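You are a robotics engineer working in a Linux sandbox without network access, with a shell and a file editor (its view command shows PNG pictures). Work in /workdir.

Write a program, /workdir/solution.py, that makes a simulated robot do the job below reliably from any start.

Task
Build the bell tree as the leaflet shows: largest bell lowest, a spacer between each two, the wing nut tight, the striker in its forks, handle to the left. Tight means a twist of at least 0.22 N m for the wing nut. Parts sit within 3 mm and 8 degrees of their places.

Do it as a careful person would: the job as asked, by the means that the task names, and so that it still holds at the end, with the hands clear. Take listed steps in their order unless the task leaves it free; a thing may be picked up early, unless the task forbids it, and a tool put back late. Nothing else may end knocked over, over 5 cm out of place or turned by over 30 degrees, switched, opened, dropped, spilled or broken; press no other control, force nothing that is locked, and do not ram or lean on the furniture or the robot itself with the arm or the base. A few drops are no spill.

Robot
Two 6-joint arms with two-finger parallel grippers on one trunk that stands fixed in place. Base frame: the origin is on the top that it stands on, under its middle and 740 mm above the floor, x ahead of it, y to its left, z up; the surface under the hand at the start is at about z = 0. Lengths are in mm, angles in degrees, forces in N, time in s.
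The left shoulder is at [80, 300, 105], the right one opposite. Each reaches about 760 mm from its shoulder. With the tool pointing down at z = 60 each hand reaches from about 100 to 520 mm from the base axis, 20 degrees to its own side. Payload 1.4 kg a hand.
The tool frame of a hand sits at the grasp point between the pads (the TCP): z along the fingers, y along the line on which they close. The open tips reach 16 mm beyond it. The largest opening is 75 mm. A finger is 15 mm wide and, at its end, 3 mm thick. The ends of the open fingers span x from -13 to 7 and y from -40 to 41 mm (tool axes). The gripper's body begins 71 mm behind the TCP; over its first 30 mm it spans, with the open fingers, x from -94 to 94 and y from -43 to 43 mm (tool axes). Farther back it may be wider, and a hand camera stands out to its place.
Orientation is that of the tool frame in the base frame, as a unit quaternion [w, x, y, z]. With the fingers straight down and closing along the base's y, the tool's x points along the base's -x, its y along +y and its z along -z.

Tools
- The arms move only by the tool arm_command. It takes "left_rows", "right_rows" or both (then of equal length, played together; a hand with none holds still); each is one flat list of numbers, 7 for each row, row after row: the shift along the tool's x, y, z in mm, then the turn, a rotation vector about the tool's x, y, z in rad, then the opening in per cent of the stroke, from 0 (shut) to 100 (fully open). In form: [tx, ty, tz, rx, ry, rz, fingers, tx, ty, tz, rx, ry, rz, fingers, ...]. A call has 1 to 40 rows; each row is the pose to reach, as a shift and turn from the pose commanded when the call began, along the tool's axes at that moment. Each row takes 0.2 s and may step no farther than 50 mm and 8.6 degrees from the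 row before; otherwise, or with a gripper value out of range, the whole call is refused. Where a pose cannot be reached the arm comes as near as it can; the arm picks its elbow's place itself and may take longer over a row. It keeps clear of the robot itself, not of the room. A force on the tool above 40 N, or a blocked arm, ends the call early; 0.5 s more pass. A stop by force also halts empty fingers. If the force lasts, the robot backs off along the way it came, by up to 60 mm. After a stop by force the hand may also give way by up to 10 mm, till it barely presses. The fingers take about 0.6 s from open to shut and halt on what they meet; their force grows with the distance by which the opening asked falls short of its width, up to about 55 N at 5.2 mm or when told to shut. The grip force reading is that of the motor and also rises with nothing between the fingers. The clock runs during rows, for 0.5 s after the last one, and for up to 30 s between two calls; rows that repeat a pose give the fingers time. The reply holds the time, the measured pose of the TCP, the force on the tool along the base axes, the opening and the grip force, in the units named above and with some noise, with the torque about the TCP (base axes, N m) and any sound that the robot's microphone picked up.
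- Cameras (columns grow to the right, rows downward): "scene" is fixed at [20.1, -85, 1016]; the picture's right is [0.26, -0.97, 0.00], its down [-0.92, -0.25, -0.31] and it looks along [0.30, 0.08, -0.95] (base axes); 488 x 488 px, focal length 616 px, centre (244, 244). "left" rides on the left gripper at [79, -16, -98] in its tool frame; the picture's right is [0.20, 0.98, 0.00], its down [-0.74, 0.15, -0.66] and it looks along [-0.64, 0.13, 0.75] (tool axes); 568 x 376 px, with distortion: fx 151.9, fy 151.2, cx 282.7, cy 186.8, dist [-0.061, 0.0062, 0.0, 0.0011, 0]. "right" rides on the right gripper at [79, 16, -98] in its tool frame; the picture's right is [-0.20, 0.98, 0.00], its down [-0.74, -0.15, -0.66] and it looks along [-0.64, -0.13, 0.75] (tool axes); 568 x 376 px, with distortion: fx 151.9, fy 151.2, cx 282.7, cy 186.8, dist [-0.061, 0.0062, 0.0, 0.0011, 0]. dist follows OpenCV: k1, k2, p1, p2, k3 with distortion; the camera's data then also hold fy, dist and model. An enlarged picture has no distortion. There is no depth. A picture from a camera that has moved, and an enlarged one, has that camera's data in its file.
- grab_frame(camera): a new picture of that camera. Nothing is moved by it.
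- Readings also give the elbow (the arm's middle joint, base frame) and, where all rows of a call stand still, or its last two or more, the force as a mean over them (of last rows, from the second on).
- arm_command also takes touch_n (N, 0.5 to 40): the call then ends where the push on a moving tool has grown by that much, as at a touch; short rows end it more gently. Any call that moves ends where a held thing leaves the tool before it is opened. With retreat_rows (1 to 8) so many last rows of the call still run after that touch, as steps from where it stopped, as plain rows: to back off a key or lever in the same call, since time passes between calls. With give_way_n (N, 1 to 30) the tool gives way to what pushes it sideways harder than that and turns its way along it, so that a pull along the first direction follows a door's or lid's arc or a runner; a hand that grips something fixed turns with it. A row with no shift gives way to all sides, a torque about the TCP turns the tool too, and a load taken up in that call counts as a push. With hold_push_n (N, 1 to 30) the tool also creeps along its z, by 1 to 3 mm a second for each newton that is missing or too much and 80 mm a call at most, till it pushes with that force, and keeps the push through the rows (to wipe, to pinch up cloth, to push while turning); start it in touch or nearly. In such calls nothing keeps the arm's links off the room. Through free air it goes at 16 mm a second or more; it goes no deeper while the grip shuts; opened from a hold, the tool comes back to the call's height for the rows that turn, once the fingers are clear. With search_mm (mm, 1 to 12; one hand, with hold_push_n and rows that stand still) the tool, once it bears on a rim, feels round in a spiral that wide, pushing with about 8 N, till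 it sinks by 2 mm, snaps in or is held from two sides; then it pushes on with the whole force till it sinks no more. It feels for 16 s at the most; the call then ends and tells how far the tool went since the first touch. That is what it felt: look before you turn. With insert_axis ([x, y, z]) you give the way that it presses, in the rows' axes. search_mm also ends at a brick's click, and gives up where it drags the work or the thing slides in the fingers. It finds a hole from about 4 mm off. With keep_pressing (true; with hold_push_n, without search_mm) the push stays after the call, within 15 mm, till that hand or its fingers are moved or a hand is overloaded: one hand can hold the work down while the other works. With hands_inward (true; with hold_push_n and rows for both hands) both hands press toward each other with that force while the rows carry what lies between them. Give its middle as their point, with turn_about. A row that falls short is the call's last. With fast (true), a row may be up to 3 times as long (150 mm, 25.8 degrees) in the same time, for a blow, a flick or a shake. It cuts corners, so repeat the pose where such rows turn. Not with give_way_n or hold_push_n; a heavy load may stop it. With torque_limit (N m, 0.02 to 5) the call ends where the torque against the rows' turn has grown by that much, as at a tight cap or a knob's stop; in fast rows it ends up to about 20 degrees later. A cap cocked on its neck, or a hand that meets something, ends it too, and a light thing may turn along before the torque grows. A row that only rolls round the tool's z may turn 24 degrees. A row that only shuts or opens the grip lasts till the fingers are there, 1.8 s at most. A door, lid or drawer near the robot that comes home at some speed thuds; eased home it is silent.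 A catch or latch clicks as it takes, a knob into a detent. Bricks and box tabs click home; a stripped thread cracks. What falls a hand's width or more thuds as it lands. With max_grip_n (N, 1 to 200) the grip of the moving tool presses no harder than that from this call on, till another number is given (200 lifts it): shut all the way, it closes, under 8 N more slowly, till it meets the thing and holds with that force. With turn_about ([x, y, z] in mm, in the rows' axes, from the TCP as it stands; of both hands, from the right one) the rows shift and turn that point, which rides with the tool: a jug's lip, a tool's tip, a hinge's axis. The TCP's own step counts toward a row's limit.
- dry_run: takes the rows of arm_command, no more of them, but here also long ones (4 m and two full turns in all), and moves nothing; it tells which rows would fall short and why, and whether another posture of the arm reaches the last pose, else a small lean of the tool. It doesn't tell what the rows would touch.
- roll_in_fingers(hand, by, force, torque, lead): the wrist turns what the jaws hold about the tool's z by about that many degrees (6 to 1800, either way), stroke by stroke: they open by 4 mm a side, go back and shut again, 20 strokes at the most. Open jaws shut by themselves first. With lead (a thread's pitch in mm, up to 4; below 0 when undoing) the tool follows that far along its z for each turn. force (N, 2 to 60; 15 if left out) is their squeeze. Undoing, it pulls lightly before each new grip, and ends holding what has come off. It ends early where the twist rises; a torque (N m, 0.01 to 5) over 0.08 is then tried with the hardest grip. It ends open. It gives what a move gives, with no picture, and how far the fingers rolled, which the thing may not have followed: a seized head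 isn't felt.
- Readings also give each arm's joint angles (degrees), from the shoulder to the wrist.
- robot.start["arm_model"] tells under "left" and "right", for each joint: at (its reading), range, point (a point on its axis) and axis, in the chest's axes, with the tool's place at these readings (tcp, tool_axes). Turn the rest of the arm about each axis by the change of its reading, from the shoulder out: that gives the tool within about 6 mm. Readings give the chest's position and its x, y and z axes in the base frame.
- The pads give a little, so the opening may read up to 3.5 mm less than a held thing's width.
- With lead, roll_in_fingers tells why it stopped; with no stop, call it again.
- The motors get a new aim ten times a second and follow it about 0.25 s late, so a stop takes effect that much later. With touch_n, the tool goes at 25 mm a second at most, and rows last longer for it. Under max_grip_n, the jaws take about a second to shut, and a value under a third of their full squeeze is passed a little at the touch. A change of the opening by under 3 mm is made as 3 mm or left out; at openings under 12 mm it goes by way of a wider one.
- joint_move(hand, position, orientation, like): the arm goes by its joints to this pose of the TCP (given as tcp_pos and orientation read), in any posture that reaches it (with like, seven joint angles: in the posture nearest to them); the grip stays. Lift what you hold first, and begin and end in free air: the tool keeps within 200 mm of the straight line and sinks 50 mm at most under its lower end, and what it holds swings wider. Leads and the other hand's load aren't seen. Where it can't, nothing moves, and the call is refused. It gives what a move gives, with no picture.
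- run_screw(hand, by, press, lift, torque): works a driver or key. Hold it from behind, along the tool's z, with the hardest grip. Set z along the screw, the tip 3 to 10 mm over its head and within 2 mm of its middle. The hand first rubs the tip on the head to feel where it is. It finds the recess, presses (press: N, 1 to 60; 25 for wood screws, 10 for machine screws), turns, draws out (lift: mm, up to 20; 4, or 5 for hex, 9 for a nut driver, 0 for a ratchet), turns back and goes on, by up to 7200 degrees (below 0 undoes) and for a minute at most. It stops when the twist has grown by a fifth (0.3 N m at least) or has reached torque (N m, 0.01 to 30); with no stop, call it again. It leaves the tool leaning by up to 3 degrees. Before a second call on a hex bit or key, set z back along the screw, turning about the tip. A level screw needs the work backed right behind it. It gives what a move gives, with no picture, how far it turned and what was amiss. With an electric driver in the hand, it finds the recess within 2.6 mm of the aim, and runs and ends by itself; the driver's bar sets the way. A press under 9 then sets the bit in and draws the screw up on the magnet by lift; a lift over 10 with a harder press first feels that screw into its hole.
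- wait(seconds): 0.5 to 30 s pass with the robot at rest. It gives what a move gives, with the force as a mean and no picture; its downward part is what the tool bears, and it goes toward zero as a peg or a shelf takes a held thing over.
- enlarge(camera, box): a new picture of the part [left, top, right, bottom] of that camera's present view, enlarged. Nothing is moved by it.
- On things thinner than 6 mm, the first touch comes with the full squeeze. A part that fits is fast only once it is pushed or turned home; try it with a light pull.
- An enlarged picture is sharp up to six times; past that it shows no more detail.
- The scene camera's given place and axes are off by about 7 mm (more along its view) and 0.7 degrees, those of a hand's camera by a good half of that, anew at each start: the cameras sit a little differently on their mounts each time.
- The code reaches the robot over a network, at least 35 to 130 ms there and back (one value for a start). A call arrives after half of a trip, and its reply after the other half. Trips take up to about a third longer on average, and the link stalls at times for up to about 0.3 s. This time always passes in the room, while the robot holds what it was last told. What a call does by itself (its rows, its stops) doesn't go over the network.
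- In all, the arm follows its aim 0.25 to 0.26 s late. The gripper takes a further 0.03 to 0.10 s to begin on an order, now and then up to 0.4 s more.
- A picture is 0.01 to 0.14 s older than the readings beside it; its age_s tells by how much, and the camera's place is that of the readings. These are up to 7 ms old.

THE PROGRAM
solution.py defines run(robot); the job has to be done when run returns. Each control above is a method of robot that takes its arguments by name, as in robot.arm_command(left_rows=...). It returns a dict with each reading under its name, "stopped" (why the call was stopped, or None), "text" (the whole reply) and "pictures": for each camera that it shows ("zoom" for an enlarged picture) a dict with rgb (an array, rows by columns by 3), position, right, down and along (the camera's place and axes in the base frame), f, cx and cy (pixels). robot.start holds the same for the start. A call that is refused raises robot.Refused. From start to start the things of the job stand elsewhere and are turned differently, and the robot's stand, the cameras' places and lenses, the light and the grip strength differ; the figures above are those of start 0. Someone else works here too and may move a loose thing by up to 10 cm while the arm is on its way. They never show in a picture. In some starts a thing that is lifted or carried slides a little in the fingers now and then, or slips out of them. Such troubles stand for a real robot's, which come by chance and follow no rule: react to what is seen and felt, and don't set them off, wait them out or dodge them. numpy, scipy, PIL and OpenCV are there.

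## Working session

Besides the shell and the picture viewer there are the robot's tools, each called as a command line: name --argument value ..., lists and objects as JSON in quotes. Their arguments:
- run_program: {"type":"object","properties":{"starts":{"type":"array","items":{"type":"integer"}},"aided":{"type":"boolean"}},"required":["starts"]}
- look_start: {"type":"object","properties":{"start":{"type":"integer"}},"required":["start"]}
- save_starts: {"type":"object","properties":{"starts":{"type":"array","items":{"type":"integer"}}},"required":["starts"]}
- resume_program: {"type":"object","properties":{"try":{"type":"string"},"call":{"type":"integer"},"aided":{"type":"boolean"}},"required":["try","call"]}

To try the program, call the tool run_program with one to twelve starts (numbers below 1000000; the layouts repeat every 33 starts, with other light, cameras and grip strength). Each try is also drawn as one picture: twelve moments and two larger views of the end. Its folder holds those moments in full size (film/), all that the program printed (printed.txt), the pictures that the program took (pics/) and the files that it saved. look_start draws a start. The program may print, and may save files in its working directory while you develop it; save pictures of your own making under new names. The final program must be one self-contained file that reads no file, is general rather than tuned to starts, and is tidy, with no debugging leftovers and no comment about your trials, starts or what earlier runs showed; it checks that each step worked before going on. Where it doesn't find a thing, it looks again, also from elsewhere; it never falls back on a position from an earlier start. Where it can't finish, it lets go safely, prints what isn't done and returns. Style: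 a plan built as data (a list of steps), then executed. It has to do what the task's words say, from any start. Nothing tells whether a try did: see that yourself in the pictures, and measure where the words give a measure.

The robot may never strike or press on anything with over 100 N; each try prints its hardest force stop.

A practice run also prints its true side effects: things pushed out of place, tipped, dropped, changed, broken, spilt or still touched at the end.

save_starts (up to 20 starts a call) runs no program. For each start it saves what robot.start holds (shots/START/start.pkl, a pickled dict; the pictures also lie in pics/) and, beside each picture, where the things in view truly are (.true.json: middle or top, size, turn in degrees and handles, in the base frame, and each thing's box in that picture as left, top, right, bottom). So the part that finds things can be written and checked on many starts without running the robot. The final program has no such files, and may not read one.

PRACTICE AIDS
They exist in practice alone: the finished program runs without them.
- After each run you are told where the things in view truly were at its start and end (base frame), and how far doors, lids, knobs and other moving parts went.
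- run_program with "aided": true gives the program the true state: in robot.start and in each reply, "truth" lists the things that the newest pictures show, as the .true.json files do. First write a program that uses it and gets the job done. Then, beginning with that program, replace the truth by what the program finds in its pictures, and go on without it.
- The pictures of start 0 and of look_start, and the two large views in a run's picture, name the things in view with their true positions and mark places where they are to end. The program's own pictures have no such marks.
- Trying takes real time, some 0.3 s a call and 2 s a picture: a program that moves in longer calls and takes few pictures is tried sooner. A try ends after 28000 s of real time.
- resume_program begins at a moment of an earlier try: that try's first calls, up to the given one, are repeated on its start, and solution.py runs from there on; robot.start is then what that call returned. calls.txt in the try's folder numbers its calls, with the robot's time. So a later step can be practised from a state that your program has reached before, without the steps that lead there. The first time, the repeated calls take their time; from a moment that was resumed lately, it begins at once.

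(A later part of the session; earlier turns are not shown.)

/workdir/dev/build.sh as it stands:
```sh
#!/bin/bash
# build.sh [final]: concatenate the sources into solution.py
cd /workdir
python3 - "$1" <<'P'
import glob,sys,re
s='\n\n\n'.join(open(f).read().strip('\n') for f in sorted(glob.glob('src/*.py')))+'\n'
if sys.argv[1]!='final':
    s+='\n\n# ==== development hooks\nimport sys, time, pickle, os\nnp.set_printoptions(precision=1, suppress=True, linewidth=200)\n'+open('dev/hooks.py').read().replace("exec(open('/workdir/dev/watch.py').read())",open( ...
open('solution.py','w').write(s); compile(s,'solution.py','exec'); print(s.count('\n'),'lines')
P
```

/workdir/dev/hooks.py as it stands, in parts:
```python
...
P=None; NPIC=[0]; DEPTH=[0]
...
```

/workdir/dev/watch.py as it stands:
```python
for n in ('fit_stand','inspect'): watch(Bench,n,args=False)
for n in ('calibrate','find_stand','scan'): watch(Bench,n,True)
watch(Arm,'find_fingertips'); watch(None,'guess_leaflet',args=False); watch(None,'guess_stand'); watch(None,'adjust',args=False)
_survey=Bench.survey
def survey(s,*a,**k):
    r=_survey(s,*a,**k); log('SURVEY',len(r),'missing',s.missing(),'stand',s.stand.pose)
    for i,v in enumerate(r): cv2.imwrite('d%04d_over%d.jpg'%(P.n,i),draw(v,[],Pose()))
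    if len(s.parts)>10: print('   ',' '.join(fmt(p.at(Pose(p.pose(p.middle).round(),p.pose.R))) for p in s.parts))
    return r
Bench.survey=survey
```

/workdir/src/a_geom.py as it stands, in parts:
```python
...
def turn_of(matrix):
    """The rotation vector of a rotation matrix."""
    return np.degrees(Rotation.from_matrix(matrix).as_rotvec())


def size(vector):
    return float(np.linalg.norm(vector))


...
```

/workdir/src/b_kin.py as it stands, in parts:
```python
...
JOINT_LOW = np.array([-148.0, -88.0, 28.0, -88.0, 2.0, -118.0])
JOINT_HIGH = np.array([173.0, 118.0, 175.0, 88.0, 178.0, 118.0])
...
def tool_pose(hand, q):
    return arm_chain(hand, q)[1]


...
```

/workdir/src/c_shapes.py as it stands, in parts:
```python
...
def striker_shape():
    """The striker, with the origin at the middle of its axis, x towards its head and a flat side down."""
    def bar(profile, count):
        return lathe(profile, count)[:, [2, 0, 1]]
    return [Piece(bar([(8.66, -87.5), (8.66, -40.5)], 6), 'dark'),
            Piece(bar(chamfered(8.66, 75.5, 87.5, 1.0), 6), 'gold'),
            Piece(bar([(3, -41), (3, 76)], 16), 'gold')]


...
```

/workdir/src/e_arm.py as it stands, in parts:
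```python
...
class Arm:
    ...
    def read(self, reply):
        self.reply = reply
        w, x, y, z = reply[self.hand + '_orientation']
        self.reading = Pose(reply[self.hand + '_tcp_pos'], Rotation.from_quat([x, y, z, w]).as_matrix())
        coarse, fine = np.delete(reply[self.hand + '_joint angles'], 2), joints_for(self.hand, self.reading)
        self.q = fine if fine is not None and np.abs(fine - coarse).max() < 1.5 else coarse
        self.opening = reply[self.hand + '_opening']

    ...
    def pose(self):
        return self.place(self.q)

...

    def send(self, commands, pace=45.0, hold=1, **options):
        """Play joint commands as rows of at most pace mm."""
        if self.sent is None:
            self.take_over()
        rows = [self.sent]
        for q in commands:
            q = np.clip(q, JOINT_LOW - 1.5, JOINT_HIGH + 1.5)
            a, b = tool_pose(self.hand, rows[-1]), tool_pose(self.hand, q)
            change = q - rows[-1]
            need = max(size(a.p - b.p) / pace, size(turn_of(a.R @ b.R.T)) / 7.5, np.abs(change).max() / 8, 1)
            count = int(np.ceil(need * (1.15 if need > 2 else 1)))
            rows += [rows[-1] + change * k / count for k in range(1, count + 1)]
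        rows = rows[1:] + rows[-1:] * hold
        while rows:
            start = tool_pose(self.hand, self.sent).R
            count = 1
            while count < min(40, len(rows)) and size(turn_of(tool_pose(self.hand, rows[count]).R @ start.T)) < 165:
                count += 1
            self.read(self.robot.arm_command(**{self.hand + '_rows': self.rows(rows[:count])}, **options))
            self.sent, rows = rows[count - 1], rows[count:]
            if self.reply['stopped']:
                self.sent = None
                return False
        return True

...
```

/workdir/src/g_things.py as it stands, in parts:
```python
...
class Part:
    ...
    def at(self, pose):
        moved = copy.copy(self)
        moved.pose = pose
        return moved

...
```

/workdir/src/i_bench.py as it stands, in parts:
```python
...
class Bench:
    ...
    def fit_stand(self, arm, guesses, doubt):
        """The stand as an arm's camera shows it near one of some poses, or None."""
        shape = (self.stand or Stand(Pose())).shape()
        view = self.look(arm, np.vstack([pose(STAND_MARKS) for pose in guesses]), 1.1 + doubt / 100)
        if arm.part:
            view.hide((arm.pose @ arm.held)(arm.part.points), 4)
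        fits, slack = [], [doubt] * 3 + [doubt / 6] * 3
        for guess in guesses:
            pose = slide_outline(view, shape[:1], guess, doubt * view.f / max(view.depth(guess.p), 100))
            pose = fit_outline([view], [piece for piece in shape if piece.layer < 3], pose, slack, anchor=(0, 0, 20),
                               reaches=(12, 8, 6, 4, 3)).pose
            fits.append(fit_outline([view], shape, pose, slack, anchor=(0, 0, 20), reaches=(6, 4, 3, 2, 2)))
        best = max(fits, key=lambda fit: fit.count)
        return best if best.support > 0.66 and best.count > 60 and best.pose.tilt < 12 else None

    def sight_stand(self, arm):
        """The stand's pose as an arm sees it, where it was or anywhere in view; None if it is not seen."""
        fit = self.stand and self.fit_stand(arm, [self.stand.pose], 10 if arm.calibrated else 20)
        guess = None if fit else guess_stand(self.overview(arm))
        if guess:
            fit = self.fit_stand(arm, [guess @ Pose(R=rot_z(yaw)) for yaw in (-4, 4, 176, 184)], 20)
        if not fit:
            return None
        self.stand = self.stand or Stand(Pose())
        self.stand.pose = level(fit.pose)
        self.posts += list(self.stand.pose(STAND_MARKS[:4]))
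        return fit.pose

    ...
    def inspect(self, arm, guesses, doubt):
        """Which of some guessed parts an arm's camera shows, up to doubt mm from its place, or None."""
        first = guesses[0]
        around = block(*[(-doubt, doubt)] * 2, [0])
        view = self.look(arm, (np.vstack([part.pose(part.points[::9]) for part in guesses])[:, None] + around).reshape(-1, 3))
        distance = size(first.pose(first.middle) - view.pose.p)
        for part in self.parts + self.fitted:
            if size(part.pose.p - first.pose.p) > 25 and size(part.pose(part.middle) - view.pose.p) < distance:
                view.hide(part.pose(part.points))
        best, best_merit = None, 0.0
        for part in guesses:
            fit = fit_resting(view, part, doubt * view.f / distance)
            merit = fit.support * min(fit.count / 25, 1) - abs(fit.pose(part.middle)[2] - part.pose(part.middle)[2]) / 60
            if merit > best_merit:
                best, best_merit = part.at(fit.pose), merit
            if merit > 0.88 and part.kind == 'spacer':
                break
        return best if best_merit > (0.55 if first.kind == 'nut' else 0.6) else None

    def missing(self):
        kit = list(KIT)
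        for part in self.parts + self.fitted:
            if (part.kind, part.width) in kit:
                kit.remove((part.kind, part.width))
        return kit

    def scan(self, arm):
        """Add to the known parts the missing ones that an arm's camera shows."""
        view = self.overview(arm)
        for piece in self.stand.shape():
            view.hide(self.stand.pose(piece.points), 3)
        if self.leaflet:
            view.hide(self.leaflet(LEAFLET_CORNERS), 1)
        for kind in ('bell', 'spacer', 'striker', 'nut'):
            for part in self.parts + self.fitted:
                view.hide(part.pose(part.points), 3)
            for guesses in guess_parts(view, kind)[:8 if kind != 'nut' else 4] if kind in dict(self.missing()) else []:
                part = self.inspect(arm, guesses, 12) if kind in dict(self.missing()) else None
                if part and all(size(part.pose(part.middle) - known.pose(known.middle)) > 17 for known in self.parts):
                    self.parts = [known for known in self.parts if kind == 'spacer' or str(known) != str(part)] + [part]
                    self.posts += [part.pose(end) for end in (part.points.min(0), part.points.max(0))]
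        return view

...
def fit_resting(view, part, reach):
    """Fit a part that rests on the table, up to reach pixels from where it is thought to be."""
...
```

View /tmp/m.png

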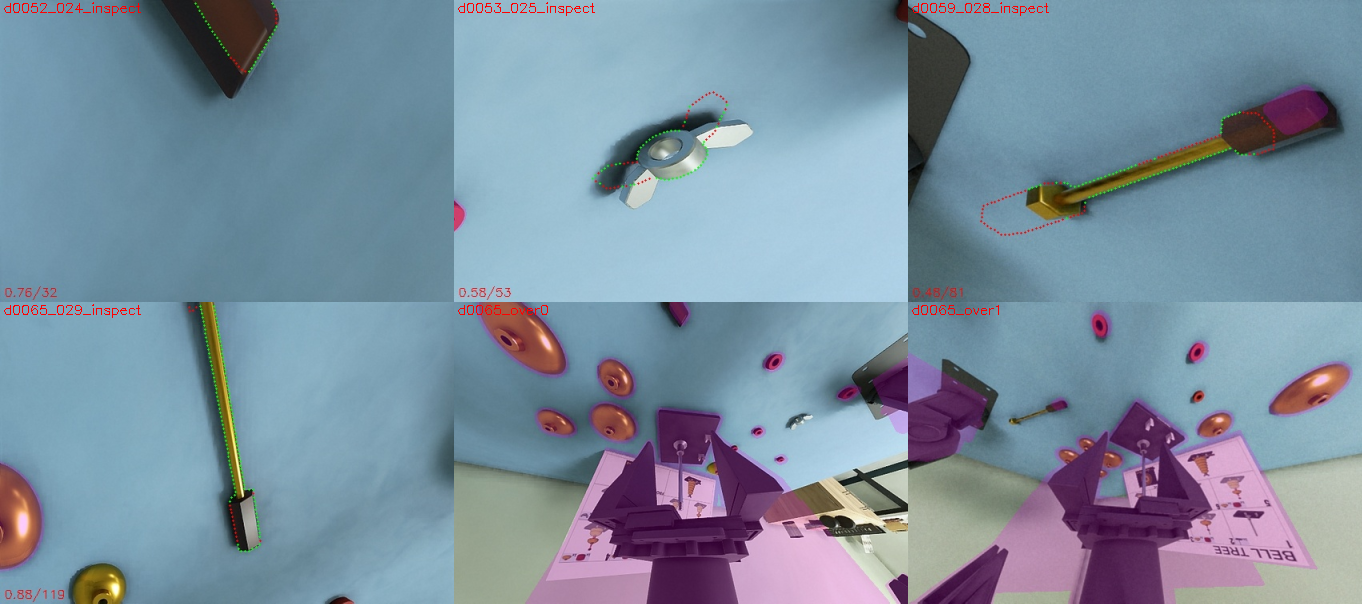

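```bash
cd /workdir; python3 - <<'E'
import re
def sub(f,a,b):
    s=open(f).read(); assert s.count(a)==1,(f,a,s.count(a)); open(f,'w').write(s.replace(a,b))
sub('src/e_arm.py','''        rows = [self.sent]
        for q in commands:
            q = np.clip(q, JOINT_LOW - 1.5, JOINT_HIGH + 1.5)
            a, b = tool_pose(self.hand, rows[-1]), tool_pose(self.hand, q)
            change = q - rows[-1]
            need = max(size(a.p - b.p) / pace, size(turn_of(a.R @ b.R.T)) / 7.5, np.abs(change).max() / 8, 1)
            count = int(np.ceil(need * (1.15 if need > 2 else 1)))
            rows += [rows[-1] + change * k / count for k in range(1, count + 1)]
        rows = rows[1:] + rows[-1:] * hold
        while rows:
            start = tool_pose(self.hand, self.sent).R
            count = 1
            while count < min(40, len(rows)) and size(turn_of(tool_pose(self.hand, rows[count]).R @ start.T)) < 165:
                count += 1
''','''        rows = [self.sent]
        for q in commands:
            rows += self.divide(rows[-1], np.clip(q, JOINT_LOW - 1.5, JOINT_HIGH + 1.5), pace)
        rows = rows[1:] + rows[-1:] * hold
        while rows:
            turns = np.reshape(self.rows(rows[:40]), (-1, 7))[:, 3:6]
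            count = 1
            while count < len(turns) and size(turns[count] - turns[count - 1]) < np.radians(8.5):
                count += 1
''')
sub('src/e_arm.py','''    def send(self, commands''','''    def divide(self, start, end, pace):
        """Even steps between two joint commands, each short enough for a row."""
        for count in itertools.count(int(np.abs(end - start).max() // 8) + 1):
            steps = np.linspace(start, end, count + 1)
            poses = [tool_pose(self.hand, q) for q in steps]
            if all(size(a.p - b.p) <= pace and size(turn_of(a.R @ b.R.T)) <= 7.5 for a, b in zip(poses, poses[1:])):
                return list(steps[1:])

    def send(self, commands''')
sub('src/i_bench.py','''        fit = self.stand and self.fit_stand(arm, [self.stand.pose], 10 if arm.calibrated else 20)
''','''        fit = None
        for doubt in (10, 30) if arm.calibrated else (20, 60):
            fit = fit or self.stand and self.fit_stand(arm, [self.stand.pose], doubt)
''')
sub('src/i_bench.py','''[doubt] * 3 + [doubt / 6] * 3''','''[doubt] * 3 + [min(doubt / 6, 5)] * 3''')
s=open('src/i_bench.py').read()
a=s.index('        best, best_merit = None, 0.0\n'); b=s.index('    def missing')
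s=s[:a]+'        return recognise(view, guesses, doubt * view.f / distance)\n\n'+s[b:]
s+='''

def recognise(view, guesses, reach):
    """The guessed part whose outline a picture shows best, at its fitted pose; None if it shows none."""
    best, best_merit = None, 0.0
    for part in guesses:
        fit = fit_resting(view, part, reach)
        merit = fit.support * min(fit.count / 25, 1) - abs(fit.pose(part.middle)[2] - part.pose(part.middle)[2]) / 60
        if merit > best_merit:
            best, best_merit = part.at(fit.pose), merit
        if merit > 0.88 and part.kind == 'spacer':
            break
    return best if best_merit > 0.68 else None
'''
s=s.replace("for kind in ('bell', 'spacer', 'striker', 'nut'):","for kind in ('bell', 'striker', 'spacer', 'nut'):")
open('src/i_bench.py','w').write(s)
sub('src/c_shapes.py',"(8.66, -40.5)], 6), 'dark')","(8.66, -40.5)], 6), 'any')")
E
cat >> dev/watch.py <<'E'
def pv(v): return dict(rgb=v.rgb.astype(np.uint8),p=v.pose.p,R=v.pose.R,f=v.f,c=v.centre,hidden=v.hidden)
def pp(p): return (p.kind,p.width,p.pose.p,p.pose.R)
_recognise=recognise
def recognise(view,guesses,reach):
    r=_recognise(view,guesses,reach)
    pickle.dump(dict(view=pv(view),guesses=[pp(g) for g in guesses],reach=reach,out=r and pp(r)),open('rec%04d.pkl'%P.n,'wb')); return r
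E
sed -i "s/    if len(s.parts)>10: print.*/    pickle.dump([pp(p) for p in s.parts],open('survey.pkl','wb'))/" dev/watch.py
dev/build.sh
```

```text
1497 lines
```

run_program --starts '[0,1,3,4,21,25,27,31,13,18,28,30]'

```text
start 0: the program ran to its end; ended at 83 s after 65 calls; force stops 0; side effects: none; picture: runs/022_start0/film.png
truly, at the start (base frame, mm): bell tree stand middle [368.0, 7.0, 89.0], turned -159.0 degrees; cup bell middle [400.0, -170.0, 18.0], turned -91.0 degrees; spacer middle [152.0, 54.0, 5.0], turned -121.0 degrees; cup bell middle [427.0, 324.0, 17.0], turned -125.0 degrees; spacer middle [251.0, 159.0, 5.0], turned -77.0 degrees; cup bell middle [307.0, -288.0, 16.0], turned -7.0 degrees; spacer middle [323.0, 151.0, 5.0], turned 88.0 degrees; cup bell middle [426.0, 174.0, 15.0], turned 132.0 degrees; spacer middle [288.0, 333.0, 5.0], turned -54.0 degrees; cup bell middle [459.0, -291.0, 14.0], turned -70.0 degrees; spacer middle [110.0, 234.0, 5.0], turned -125.0 degrees; cup bell middle [299.0, -172.0, 13.0], turned -81.0 degrees; striker middle [160.0, -180.0, 7.0], turned -106.0 degrees; wing nut middle [186.0, 219.0, 9.0], turned 178.0 degrees; leaflet middle [598.0, 23.0, 133.0], turned -89.0 degrees
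truly, at the end (base frame, mm): bell tree stand middle [368.0, 7.0, 89.0], turned -159.0 degrees; cup bell middle [400.0, -170.0, 18.0], turned -91.0 degrees; spacer middle [152.0, 54.0, 5.0], turned -121.0 degrees; cup bell middle [427.0, 324.0, 17.0], turned -125.0 degrees; spacer middle [251.0, 159.0, 5.0], turned -77.0 degrees; cup bell middle [307.0, -288.0, 16.0], turned -7.0 degrees; spacer middle [323.0, 151.0, 5.0], turned 88.0 degrees; cup bell middle [426.0, 174.0, 15.0], turned 132.0 degrees; spacer middle [288.0, 333.0, 5.0], turned -54.0 degrees; cup bell middle [459.0, -291.0, 14.0], turned -70.0 degrees; spacer middle [110.0, 234.0, 5.0], turned -125.0 degrees; cup bell middle [299.0, -172.0, 13.0], turned -81.0 degrees; striker middle [160.0, -180.0, 7.0], turned -106.0 degrees; wing nut middle [186.0, 219.0, 9.0], turned 178.0 degrees; leaflet middle [598.0, 23.0, 133.0], turned -89.0 degrees
  
28 38s  fit_stand -> fit<[372.4   3.    0.5] y-159 t0> 0.86/215 0.86/215 
28 38s  adjust -> [[ 0.3 -0.1  1.1  2.8  1.4 -3.3 17.9 -5.2 -0.7 -0.1 -0.1  1.9 -0.5 -1.1] <[372.9   3.2   0. ] y-159 t0> 2.77]  
28 38s > calibrate right
31 45s  find_fingertips -> False 0.63/52 
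33 48s  find_fingertips -> True 0.86/74 
34 48s  fit_stand -> fit<[376.6   9.    5. ] y-160 t2> 0.94/196 0.94/196 
34 48s  adjust -> [[-0.2  0.4  0.2  0.7 -1.3 -0.3  3.9 -2.6  2.1 -0.1  0.1 -0.  -0.  -0. ] <[372.    3.9   0. ] y-159 t0> 0.05]  
36 53s  fit_stand -> fit<[368.5  10.9   2.3] y-158 t2> 0.83/169 0.83/169 
36 53s  adjust -> [[ 0.   0.3 -0.4 -0.1  0.1 -1.2 -4.1  0.3  6.7 -0.6  1.8  0.6 -0.3 -0.3] <[372.4  12.    0. ] y-158 t0> 1.22]  
38 56s  fit_stand -> fit<[372.   16.5   4.9] y-158 t1> 0.92/221 0.92/221 
38 56s  adjust -> [[-0.  -0.6 -0.3  1.2 -0.3 -1.   3.7 -0.4 -3.5 -0.7  1.   2.2 -0.4 -1.7] <[372.6   7.6   0. ] y-158 t0> 1.55]  
40 59s  fit_stand -> fit<[371.8   6.4   0.5] y-158 t1> 0.97/250 0.97/250 
40 59s  adjust -> [[-0.  -0.5  0.   0.7 -0.3 -0.9  3.5 -0.7 -2.7 -0.7  0.8  1.9 -0.2 -1.6] <[372.7   7.8   0. ] y-158 t0> 2.06]  
42 63s  fit_stand -> fit<[370.8  12.3   1.2] y-158 t1> 0.92/237 0.92/237 
42 63s  adjust -> [[-0.1 -0.1  0.2  0.7 -0.5 -0.2  5.7 -1.7 -2.9 -0.6  0.1  2.5  0.4 -1. ] <[372.9   6.5   0. ] y-159 t0> 3.43]  
44 70s > scan left
46 70s  inspect -> 96 mm bell<[ 402.2 -173.6   -3.2] y0 t1> 0.97/140 
47 70s  inspect -> 88 mm bell<[431.2 322.1  -3.3] y-0 t1> 0.94/134 
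48 70s  inspect -> 80 mm bell<[ 308.6 -291.6   -1.8] y0 t1> 0.99/159 
49 70s  inspect -> 56 mm bell<[ 301.2 -175.4   -1.6] y-0 t0> 0.99/124 
50 70s  inspect -> None 0.69/131 
51 70s  inspect -> spacer<[290.8 331.6  -1.9] y-0 t0> 1.00/55 
52 70s  inspect -> spacer<[253.9 157.1  -1.4] y0 t0> 1.00/58 
53 70s  inspect -> spacer<[326.1 148.9  -1.9] y-0 t0> 1.00/45 
54 70s  inspect -> spacer<[154.2  52.1  -1.2] y-0 t0> 0.99/67 
55 70s  inspect -> nut<[188.6 206.6   6. ] y177 t90> 0.79/85 
55 70s scan -> view  cpu 2
57 79s > scan right
59 79s  inspect -> striker<[ 161.8 -183.5    5.4] y-106 t0> 0.92/181 
60 79s  inspect -> spacer<[109.7 226.6  -0.2] y-0 t0> 0.97/36 
60 79s scan -> view  
61 82s > scan right
63 82s  inspect -> 72 mm bell<[430.1 170.6  -4.9] y-0 t1> 0.99/127 
64 82s  inspect -> 64 mm bell<[ 461.8 -295.1   -0. ] y0 t1> 0.98/124 
64 82s scan -> view  
64 82s SURVEY 3 missing [] stand <[372.9   6.5   0. ] y-159 t0>
65 82s guess_leaflet -> <[482.5   0.    0. ] y-87 t0>  
65 82s END cpu 16

start 1: the program ran to its end; ended at 162 s after 112 calls; force stops 0; side effects: none; picture: runs/022_start1/film.png
truly, at the start (base frame, mm): bell tree stand middle [178.0, -12.0, 89.0], turned -123.0 degrees; cup bell middle [382.0, -53.0, 18.0], turned -53.0 degrees; spacer middle [267.0, 147.0, 5.0], turned -158.0 degrees; cup bell middle [332.0, 349.0, 17.0], turned -17.0 degrees; spacer middle [242.0, 195.0, 5.0], turned -85.0 degrees; cup bell middle [314.0, -289.0, 16.0], turned -91.0 degrees; spacer middle [196.0, 176.0, 5.0], turned -93.0 degrees; cup bell middle [350.0, 90.0, 15.0], turned -121.0 degrees; spacer middle [120.0, 172.0, 5.0], turned 67.0 degrees; cup bell middle [523.0, -296.0, 14.0], turned -78.0 degrees; spacer middle [149.0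, 355.0, 5.0], turned -120.0 degrees; cup bell middle [378.0, -181.0, 13.0], turned -79.0 degrees; striker middle [237.0, -257.0, 7.0], turned -92.0 degrees; wing nut middle [336.0, 203.0, 9.0], turned -35.0 degrees; leaflet middle [623.0, 63.0, 133.0], turned -85.0 degrees
truly, at the end (base frame, mm): bell tree stand middle [178.0, -12.0, 89.0], turned -123.0 degrees; cup bell middle [382.0, -53.0, 18.0], turned -53.0 degrees; spacer middle [267.0, 147.0, 5.0], turned -158.0 degrees; cup bell middle [332.0, 349.0, 17.0], turned -17.0 degrees; spacer middle [242.0, 195.0, 5.0], turned -85.0 degrees; cup bell middle [314.0, -289.0, 16.0], turned -91.0 degrees; spacer middle [196.0, 176.0, 5.0], turned -93.0 degrees; cup bell middle [350.0, 90.0, 15.0], turned -121.0 degrees; spacer middle [120.0, 172.0, 5.0], turned 67.0 degrees; cup bell middle [523.0, -296.0, 14.0], turned -78.0 degrees; spacer middle [149.0, 355.0, 5.0], turned -120.0 degrees; cup bell middle [378.0, -181.0, 13.0], turned -79.0 degrees; striker middle [237.0, -257.0, 7.0], turned -92.0 degrees; wing nut middle [336.0, 203.0, 9.0], turned -35.0 degrees; leaflet middle [623.0, 63.0, 133.0], turned -85.0 degrees
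9s  fit_stand -> fit<[176.2 -18.8   5.6] y-122 t1> 0.69/116 0.69/116 
46 69s  adjust -> [[  0.1  -0.8  -3.2   2.3  -0.6  -1.9  -7.1   2.3 -21.5   0.4   0.6  -1.1  -2.8   1.2] <[176.1 -16.3   0. ] y-121 t0> 3.85]  
48 73s  fit_stand -> fit<[173.9 -18.1  -1.5] y-121 t1> 0.67/163 0.67/163 
48 73s  adjust -> [[  0.1  -0.6  -2.4   1.3  -0.6  -1.2  -8.1   1.8 -17.2   0.4   0.4  -2.   -2.9   2.1] <[175.9 -13.9   0. ] y-121 t0> 4.36]  
49 76s > scan right
51 76s  inspect -> 88 mm bell<[363.8 -56.6   6.1] y0 t1> 0.92/132 
52 76s  inspect -> 80 mm bell<[ 320.5 -286.8  -12.3] y0 t1> 0.97/158 
53 76s  inspect -> 64 mm bell<[ 531.3 -289.1  -12.5] y0 t1> 0.95/84 
54 76s  inspect -> None 0.51/89 
55 76s  inspect -> spacer<[115.3 170.4  -5.4] y0 t0> 1.00/84 
56 76s  inspect -> spacer<[191.7 177.2  -5.8] y-0 t0> 1.00/50 
57 76s  inspect -> spacer<[236.6 197.5  -5.7] y-0 t0> 1.00/42 
58 76s  inspect -> None 0.17/10 
59 76s  inspect -> None 0.26/16 
59 76s scan -> view  cpu 2
61 85s > scan left
63 85s  inspect -> 72 mm bell<[349.9  87.   -0.1] y0 t0> 1.00/136 
64 85s  inspect -> 56 mm bell<[ 375.5 -185.7    0.6] y0 t1> 0.99/157 
65 85s  inspect -> None 0.35/27 
66 85s  inspect -> None 0.36/79 
67 85s  inspect -> spacer<[267.5 145.2  -0.6] y-0 t0> 1.00/50 
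68 85s  inspect -> spacer<[151.1 353.5  -0.7] y-0 t0> 1.00/60 
69 85s  inspect -> nut<[342.8 208.4   8.8] y-35 t91> 0.81/56 
69 85s scan -> view  
71 94s > scan right
73 94s  inspect -> None 0.16/32 
74 94s  inspect -> None 0.57/109 
74 94s scan -> view  
76 102s > scan left
78 102s  inspect -> 88 mm bell<[336.8 346.3  -1.4] y0 t0> 0.95/112 
78 102s scan -> view  
80 110s > scan right
81 110s scan -> view  
83 116s > scan left
85 116s  inspect -> None 0.32/32 
85 116s scan -> view  
86 120s > scan left
88 120s  inspect -> 96 mm bell<[384.8 -53.6  -0.6] y-0 t0> 1.00/165 
89 120s  inspect -> None 0.67/101 
89 120s scan -> view  
91 128s > scan right
92 128s scan -> view  
94 133s > scan left
95 133s scan -> view  
96 137s > scan left
97 137s scan -> view  
99 145s > scan right
101 145s  inspect -> None 0.44/61 
102 145s  inspect -> None 0.47/91 
103 145s  inspect -> None 0.48/65 
103 145s scan -> view  
104 148s > scan right
105 148s scan -> view  
107 156s > scan left
109 156s  inspect -> None 0.85/141 
109 156s scan -> view  
110 162s > scan left
111 162s scan -> view  
111 162s SURVEY 14 missing [[striker 0]] stand <[175.9 -13.9   0. ] y-121 t0>
112 162s guess_leaflet -> <[532.5  42.5   0. ] y-87 t0>  
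112 162s END cpu 27

start 3: the program ran to its end; ended at 101 s after 80 calls; force stops 0; side effects: none; picture: runs/022_start3/film.png
truly, at the start (base frame, mm): bell tree stand middle [377.0, -280.0, 89.0], turned -5.0 degrees; cup bell middle [621.0, -293.0, 18.0], turned -37.0 degrees; spacer middle [225.0, -332.0, 5.0], turned -72.0 degrees; cup bell middle [164.0, -4.0, 17.0], turned -31.0 degrees; cup bell middle [552.0, -472.0, 16.0], turned -50.0 degrees; cup bell middle [256.0, -78.0, 15.0], turned -28.0 degrees; spacer middle [130.0, -147.0, 5.0], turned -79.0 degrees; cup bell middle [698.0, -395.0, 14.0], turned -23.0 degrees; spacer middle [107.0, -193.0, 5.0], turned -42.0 degrees; cup bell middle [498.0, -394.0, 13.0], turned -46.0 degrees; striker middle [351.0, -541.0, 7.0], turned -82.0 degrees; wing nut middle [237.0, -189.0, 11.0], turned -17.0 degrees; leaflet middle [505.0, 30.0, 133.0], turned -54.0 degrees
truly, at the end (base frame, mm): bell tree stand middle [377.0, -280.0, 89.0], turned -5.0 degrees; cup bell middle [621.0, -293.0, 18.0], turned -37.0 degrees; spacer middle [225.0, -332.0, 5.0], turned -72.0 degrees; cup bell middle [164.0, -4.0, 17.0], turned -31.0 degrees; cup bell middle [552.0, -472.0, 16.0], turned -50.0 degrees; cup bell middle [256.0, -78.0, 15.0], turned -28.0 degrees; spacer middle [130.0, -147.0, 5.0], turned -79.0 degrees; cup bell middle [698.0, -395.0, 14.0], turned -23.0 degrees; spacer middle [107.0, -193.0, 5.0], turned -42.0 degrees; cup bell middle [498.0, -394.0, 13.0], turned -46.0 degrees; striker middle [351.0, -541.0, 7.0], turned -82.0 degrees; wing nut middle [237.0, -189.0, 11.0], turned -17.0 degrees; leaflet middle [505.0, 30.0, 133.0], turned -54.0 degrees
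 -274.9    4. ] y-7 t3> 0.84/174 0.84/174 
38 49s  adjust -> [[ 0.3 -0.7  0.1 -0.3  2.  -1.  -1.1  4.7 -5.7 -0.2 -0.1  0.2  0.   0. ] <[ 378.3 -280.8    0. ] y-6 t0> 0.09]  
40 54s  fit_stand -> fit<[ 382.4 -277.5    0.5] y-6 t2> 0.94/201 0.94/201 
40 54s  adjust -> [[ 0.3 -0.   0.1  0.2  1.8 -3.1  1.8  6.  -3.  -0.  -0.3  0.5 -0.5 -0.2] <[ 379.7 -277.7    0. ] y-4 t0> 0.37]  
42 57s  fit_stand -> fit<[ 380.3 -277.9    0.2] y-4 t0> 0.95/233 0.95/233 
42 57s  adjust -> [[ 0.3 -0.  -0.   0.3  1.9 -3.2  2.   6.3 -3.2  0.1 -0.3  0.6 -0.5 -0.4] <[ 379.7 -277.8    0. ] y-4 t0> 0.44]  
44 61s  fit_stand -> fit<[ 381.4 -280.2   -3.2] y-4 t1> 0.94/202 0.94/202 
44 61s  adjust -> [[ 0.5 -0.3 -0.1  0.1  2.2 -3.9 -0.8  8.5  3.7  0.8  0.4  0.5 -1.  -0.3] <[ 380.3 -277.9    0. ] y-4 t0> 1.75]  
46 65s  fit_stand -> fit<[ 382.5 -271.1   -0.7] y-3 t1> 0.93/206 0.93/206 
46 65s  adjust -> [[ 0.4 -0.2  0.7 -0.2  2.1 -3.   4.3  7.   2.4  0.3 -0.4  1.8 -0.5  0.1] <[ 381.2 -278.2    0. ] y-4 t0> 2.51]  
47 69s > scan right
49 69s  inspect -> 88 mm bell<[163.   -3.3   1.6] y-0 t1> 0.99/163 
50 69s  inspect -> 80 mm bell<[ 551.9 -471.9   -4.1] y0 t1> 1.00/127 
51 69s  inspect -> 72 mm bell<[254.7 -77.7   0.6] y0 t1> 0.99/134 
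52 69s  inspect -> 56 mm bell<[ 497.7 -394.    -2.9] y-0 t0> 0.98/95 
53 69s  inspect -> striker<[ 352.4 -543.1    2.5] y-82 t0> 0.91/170 
54 69s  inspect -> spacer<[ 128.8 -147.3    2.6] y0 t0> 1.00/64 
55 69s  inspect -> spacer<[ 105.7 -193.9    2.6] y0 t0> 1.00/74 
56 69s  inspect -> spacer<[ 166.9 -124.1    1.9] y0 t0> 1.00/53 
57 69s  inspect -> spacer<[ 177.7 -195.2    1.5] y0 t0> 1.00/57 
58 69s  inspect -> spacer<[ 223.8 -331.8   -0.8] y0 t0> 1.00/58 
59 69s  inspect -> None 0.54/49 
60 69s  inspect -> None 0.50/13 
61 69s  inspect -> None 0.44/40 
62 69s  inspect -> None 0.38/33 
62 69s scan -> view  cpu 4
63 78s > scan right
65 78s  inspect -> None 0.45/39 
66 78s  inspect -> None 0.71/17 
67 78s  inspect -> None 0.46/31 
68 78s  inspect -> None 0.32/27 
68 78s scan -> view  cpu 3
69 85s > scan right
71 85s  inspect -> 96 mm bell<[ 623.9 -291.6   -1.4] y-0 t0> 0.97/116 
72 85s  inspect -> nut<[ 236.9 -189.     0.6] y-17 t0> 0.79/85 
72 85s scan -> view  
74 93s > scan left
75 93s scan -> view  
77 100s > scan right
79 100s  inspect -> 64 mm bell<[ 701.2 -392.3    0.1] y0 t0> 1.00/119 
79 100s scan -> view  
79 100s SURVEY 5 missing [] stand <[ 381.2 -278.2    0. ] y-4 t0>
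80 100s guess_leaflet -> <[425.  -17.5   0. ] y-53 t0>  
80 100s END cpu 21

start 4: the program ran to its end; ended at 107 s after 79 calls; force stops 0; side effects: none; picture: runs/022_start4/film.png
truly, at the start (base frame, mm): bell tree stand middle [399.0, -263.0, 89.0], turned 112.0 degrees; cup bell middle [587.0, -199.0, 18.0], turned -25.0 degrees; spacer middle [368.0, -93.0, 5.0], turned -63.0 degrees; cup bell middle [254.0, 90.0, 17.0], turned -27.0 degrees; cup bell middle [621.0, -402.0, 16.0], turned -40.0 degrees; spacer middle [318.0, -129.0, 5.0], turned -11.0 degrees; cup bell middle [340.0, -1.0, 15.0], turned -49.0 degrees; spacer middle [224.0, -1.0, 5.0], turned -2.0 degrees; cup bell middle [743.0, -298.0, 14.0], turned 30.0 degrees; spacer middle [93.0, -134.0, 5.0], turned -57.0 degrees; cup bell middle [550.0, -343.0, 13.0], turned -33.0 degrees; striker middle [526.0, -441.0, 7.0], turned -40.0 degrees; wing nut middle [213.0, -162.0, 9.0], turned 141.0 degrees; leaflet middle [636.0, 46.0, 133.0], turned -35.0 degrees
truly, at the end (base frame, mm): bell tree stand middle [399.0, -263.0, 89.0], turned 112.0 degrees; cup bell middle [587.0, -199.0, 18.0], turned -25.0 degrees; spacer middle [368.0, -93.0, 5.0], turned -63.0 degrees; cup bell middle [254.0, 90.0, 17.0], turned -27.0 degrees; cup bell middle [621.0, -402.0, 16.0], turned -40.0 degrees; spacer middle [318.0, -129.0, 5.0], turned -11.0 degrees; cup bell middle [340.0, -1.0, 15.0], turned -49.0 degrees; spacer middle [224.0, -1.0, 5.0], turned -2.0 degrees; cup bell middle [743.0, -298.0, 14.0], turned 30.0 degrees; spacer middle [93.0, -134.0, 5.0], turned -57.0 degrees; cup bell middle [550.0, -343.0, 13.0], turned -33.0 degrees; striker middle [526.0, -441.0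, 7.0], turned -40.0 degrees; wing nut middle [213.0, -162.0, 9.0], turned 141.0 degrees; leaflet middle [636.0, 46.0, 133.0], turned -35.0 degrees
 -4.4  2.9 -3.5 -0.1 -0.2  0.   0.   0. ] <[ 402.  -262.2    0. ] y113 t0> 0.07]  
35 52s  fit_stand -> fit<[ 401.9 -260.5    0.9] y113 t0> 0.95/249 0.95/249 
35 52s  adjust -> [[ 0.2  0.1 -0.3 -1.2  1.6 -0.2 -5.4  3.6 -1.5  0.2 -0.2  0.4 -0.1 -0.3] <[ 402.3 -261.3    0. ] y113 t0> 0.65]  
37 54s  fit_stand -> fit<[ 402.5 -259.3    0.6] y113 t0> 0.94/219 0.94/219 
37 54s  adjust -> [[ 0.2  0.  -0.4 -0.9  1.7  0.2 -4.4  3.2 -4.1 -0.  -0.3  0.8  0.1 -0.2] <[ 402.1 -261.5    0. ] y113 t0> 1.13]  
39 58s  fit_stand -> fit<[ 401.6 -262.5    0.5] y113 t0> 0.95/229 0.95/229 
39 58s  adjust -> [[ 0.2  0.  -0.1 -1.2  1.6 -0.  -3.9  3.  -2.5  0.  -0.3  1.4  0.4 -0.6] <[ 402.3 -261.4    0. ] y113 t0> 1.15]  
41 62s  fit_stand -> fit<[ 402.5 -262.4   -0.5] y113 t0> 0.95/197 0.95/197 
41 62s  adjust -> [[ 0.2 -0.  -0.2 -1.1  1.6 -0.  -3.6  2.8 -2.8 -0.  -0.2  1.5  0.5 -0.8] <[ 402.1 -261.6    0. ] y113 t0> 1.07]  
42 66s > scan right
44 66s  inspect -> None 0.80/122 
45 66s  inspect -> 80 mm bell<[ 624.2 -399.5   -1.6] y0 t0> 1.00/140 
46 66s  inspect -> 72 mm bell<[339.3  -0.5  -1. ] y-0 t0> 0.97/153 
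47 66s  inspect -> None 0.23/39 
48 66s  inspect -> 56 mm bell<[ 552.2 -341.8   -1.6] y0 t0> 0.97/116 
49 66s  inspect -> None 0.64/100 
50 66s  inspect -> spacer<[224.   -3.1  -0.1] y-0 t0> 1.00/81 
51 66s  inspect -> spacer<[368.6 -93.1  -0.6] y-0 t0> 1.00/55 
52 66s  inspect -> spacer<[ 318.9 -129.8   -0.7] y-0 t0> 1.00/68 
53 66s  inspect -> None 0.40/20 
54 66s  inspect -> None 0.41/24 
55 66s  inspect -> None 0.42/32 
55 66s scan -> view  cpu 3
56 75s > scan right
58 75s  inspect -> 88 mm bell<[251.2  91.9  -2. ] y-0 t1> 0.98/179 
59 75s  inspect -> None 0.40/29 
60 75s  inspect -> spacer<[ 221.1 -266.6   -1.7] y-0 t0> 1.00/47 
61 75s  inspect -> nut<[ 209.2 -167.9    5.5] y142 t89> 0.78/70 
61 75s scan -> view  
62 81s > scan right
64 81s  inspect -> 96 mm bell<[ 587.2 -199.2   -0.7] y-0 t1> 0.99/164 
65 81s  inspect -> 64 mm bell<[ 744.9 -297.4    0.5] y0 t0> 1.00/69 
66 81s  inspect -> None 0.67/87 
66 81s scan -> view  
68 89s > scan left
70 89s  inspect -> spacer<[  94.8 -133.4   -3.7] y0 t0> 1.00/53 
70 89s scan -> view  
72 96s > scan right
73 96s scan -> view  
74 102s > scan right
75 102s scan -> view  
76 106s > scan right
78 106s  inspect -> striker<[ 531.  -444.7    1.1] y-40 t1> 0.93/105 
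78 106s scan -> view  
78 106s SURVEY 7 missing [] stand <[ 402.1 -261.6    0. ] y113 t0>
79 106s guess_leaflet -> <[577.5 -17.5   0. ] y-37 t0>  
79 106s END cpu 19

start 21: the program ran to its end; ended at 72 s after 62 calls; force stops 0; side effects: none; picture: runs/022_start21/film.png
truly, at the start (base frame, mm): bell tree stand middle [417.0, -154.0, 89.0], turned -150.0 degrees; cup bell middle [563.0, -254.0, 18.0], turned -46.0 degrees; spacer middle [296.0, -247.0, 5.0], turned -43.0 degrees; cup bell middle [157.0, 80.0, 17.0], turned -28.0 degrees; spacer middle [250.0, -137.0, 5.0], turned -45.0 degrees; cup bell middle [578.0, -434.0, 16.0], turned -43.0 degrees; spacer middle [90.0, -178.0, 5.0], turned -18.0 degrees; cup bell middle [318.0, 2.0, 15.0], turned -105.0 degrees; spacer middle [205.0, -75.0, 5.0], turned -44.0 degrees; cup bell middle [665.0, -300.0, 14.0], turned -42.0 degrees; spacer middle [122.0, -32.0, 5.0], turned -18.0 degrees; cup bell middle [517.0, -357.0, 13.0], turned -138.0 degrees; striker middle [353.0, -427.0, 7.0], turned -35.0 degrees; wing nut middle [286.0, -76.0, 9.0], turned 138.0 degrees; leaflet middle [554.0, 31.0, 133.0], turned -48.0 degrees
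truly, at the end (base frame, mm): bell tree stand middle [417.0, -154.0, 89.0], turned -150.0 degrees; cup bell middle [563.0, -254.0, 18.0], turned -46.0 degrees; spacer middle [296.0, -247.0, 5.0], turned -43.0 degrees; cup bell middle [157.0, 80.0, 17.0], turned -28.0 degrees; spacer middle [250.0, -137.0, 5.0], turned -45.0 degrees; cup bell middle [578.0, -434.0, 16.0], turned -43.0 degrees; spacer middle [90.0, -178.0, 5.0], turned -18.0 degrees; cup bell middle [318.0, 2.0, 15.0], turned -105.0 degrees; spacer middle [205.0, -75.0, 5.0], turned -44.0 degrees; cup bell middle [665.0, -300.0, 14.0], turned -42.0 degrees; spacer middle [122.0, -32.0, 5.0], turned -18.0 degrees; cup bell middle [517.0, -357.0, 13.0], turned -138.0 degrees; striker middle [353.0, -427.0, 7.0], turned -35.0 degrees; wing nut middle [286.0, -76.0, 9.0], turned 138.0 degrees; leaflet middle [554.0, 31.0, 133.0], turned -48.0 degrees
.2 -3.4 -2.2  0.2 -0.   1.5 -0.3 -1.7] <[ 425.2 -154.5    0. ] y-149 t0> 2.42]  
25 30s > calibrate right
28 38s  find_fingertips -> True 0.92/73 
29 38s  fit_stand -> fit<[ 416.  -147.8   -3.5] y-149 t2> 0.86/189 0.86/189 
29 38s  adjust -> [[ 0.2 -0.1  0.  -0.2  1.9 -0.6 -0.5  4.1 -2.7 -0.2 -0.2  0.   0.   0. ] <[ 421.9 -150.9    0. ] y-149 t0> 0.08]  
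31 41s  fit_stand -> fit<[ 424.  -150.8   -2.4] y-149 t1> 0.85/187 0.85/187 
31 41s  adjust -> [[ 0.3 -0.7  0.4  0.8  2.7  0.3  4.4  6.  -1.4  0.3 -0.  -0.   0.1  0.1] <[ 423.2 -156.5    0. ] y-150 t0> 0.65]  
33 44s  fit_stand -> fit<[ 423.7 -153.9   -1.5] y-150 t0> 0.89/219 0.89/219 
33 44s  adjust -> [[ 0.3 -0.5  0.2  0.4  2.5  0.2  2.3  4.6 -2.5 -0.   0.   0.1  1.  -1.1] <[ 422.7 -154.4    0. ] y-150 t0> 1.15]  
35 48s  fit_stand -> fit<[ 421.6 -156.8    1.2] y-150 t0> 0.86/203 0.86/203 
35 48s  adjust -> [[ 0.2 -0.2  0.5 -0.2  2.4  0.5  2.   4.  -1.5 -0.3 -0.1  0.8  0.8 -1.4] <[ 422.6 -154.2    0. ] y-150 t0> 1.11]  
37 53s  fit_stand -> fit<[ 420.4 -152.7   -2.5] y-150 t1> 0.86/195 0.86/195 
37 53s  adjust -> [[ 0.2 -0.5  1.  -1.   2.2  0.9  0.6  3.  -0.1 -0.9  0.2  0.7  0.1 -1.5] <[ 422.2 -153.3    0. ] y-151 t0> 1.28]  
38 56s > scan right
40 56s  inspect -> 88 mm bell<[161.1  83.6  -4. ] y0 t2> 0.94/163 
41 56s  inspect -> 80 mm bell<[ 582.  -434.8    2.7] y-0 t1> 1.00/146 
42 56s  inspect -> 72 mm bell<[322.    3.9  -2.9] y-0 t1> 0.96/134 
43 56s  inspect -> None 0.41/41 
44 56s  inspect -> 64 mm bell<[ 672.4 -301.6    0.5] y0 t1> 0.97/84 
45 56s  inspect -> 56 mm bell<[ 521.  -358.     1.8] y0 t1> 0.98/112 
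46 56s  inspect -> None 0.49/72 
47 56s  inspect -> spacer<[208.3 -73.2  -1.4] y-0 t0> 1.00/66 
48 56s  inspect -> spacer<[ 253.  -135.6   -0.8] y0 t0> 1.00/61 
49 56s  inspect -> spacer<[ 299.3 -245.9   -0.3] y0 t0> 1.00/63 
50 56s  inspect -> None 0.70/62 
51 56s  inspect -> None 0.48/39 
52 56s  inspect -> nut<[179.5 267.2   1. ] y95 t0> 0.71/41 
52 56s scan -> view  cpu 4
53 64s > scan right
55 64s  inspect -> None 0.50/56 
56 64s  inspect -> spacer<[124.6 -26.6   0.1] y0 t0> 1.00/48 
57 64s  inspect -> spacer<[  91.  -173.3    0.5] y-0 t0> 0.98/55 
57 64s scan -> view  
58 71s > scan right
60 71s  inspect -> 96 mm bell<[ 568.7 -257.6   -0.2] y-0 t1> 0.98/163 
61 71s  inspect -> striker<[ 374.6 -455.7   -1.5] y144 t0> 0.90/146 
61 71s scan -> view  
61 71s SURVEY 3 missing [] stand <[ 422.2 -153.3    0. ] y-151 t0>
62 71s guess_leaflet -> <[500.  -32.5   0. ] y-47 t0>  
62 71s END cpu 15

start 25: the program ran to its end; ended at 131 s after 91 calls; force stops 0; side effects: none; picture: runs/022_start25/film.png
truly, at the start (base frame, mm): bell tree stand middle [348.0, -11.0, 89.0], turned -124.0 degrees; cup bell middle [418.0, -192.0, 18.0], turned -85.0 degrees; spacer middle [157.0, 48.0, 5.0], turned -115.0 degrees; cup bell middle [385.0, 323.0, 17.0], turned -76.0 degrees; spacer middle [136.0, 164.0, 5.0], turned -164.0 degrees; cup bell middle [304.0, -272.0, 16.0], turned -85.0 degrees; spacer middle [117.0, 115.0, 5.0], turned 15.0 degrees; cup bell middle [382.0, 180.0, 15.0], turned 23.0 degrees; spacer middle [176.0, 325.0, 5.0], turned 118.0 degrees; cup bell middle [425.0, -330.0, 14.0], turned -101.0 degrees; cup bell middle [311.0, -180.0, 13.0], turned -88.0 degrees; striker middle [134.0, -168.0, 7.0], turned -78.0 degrees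; wing nut middle [280.0, 256.0, 9.0], turned 154.0 degrees; leaflet middle [631.0, 30.0, 133.0], turned -90.0 degrees
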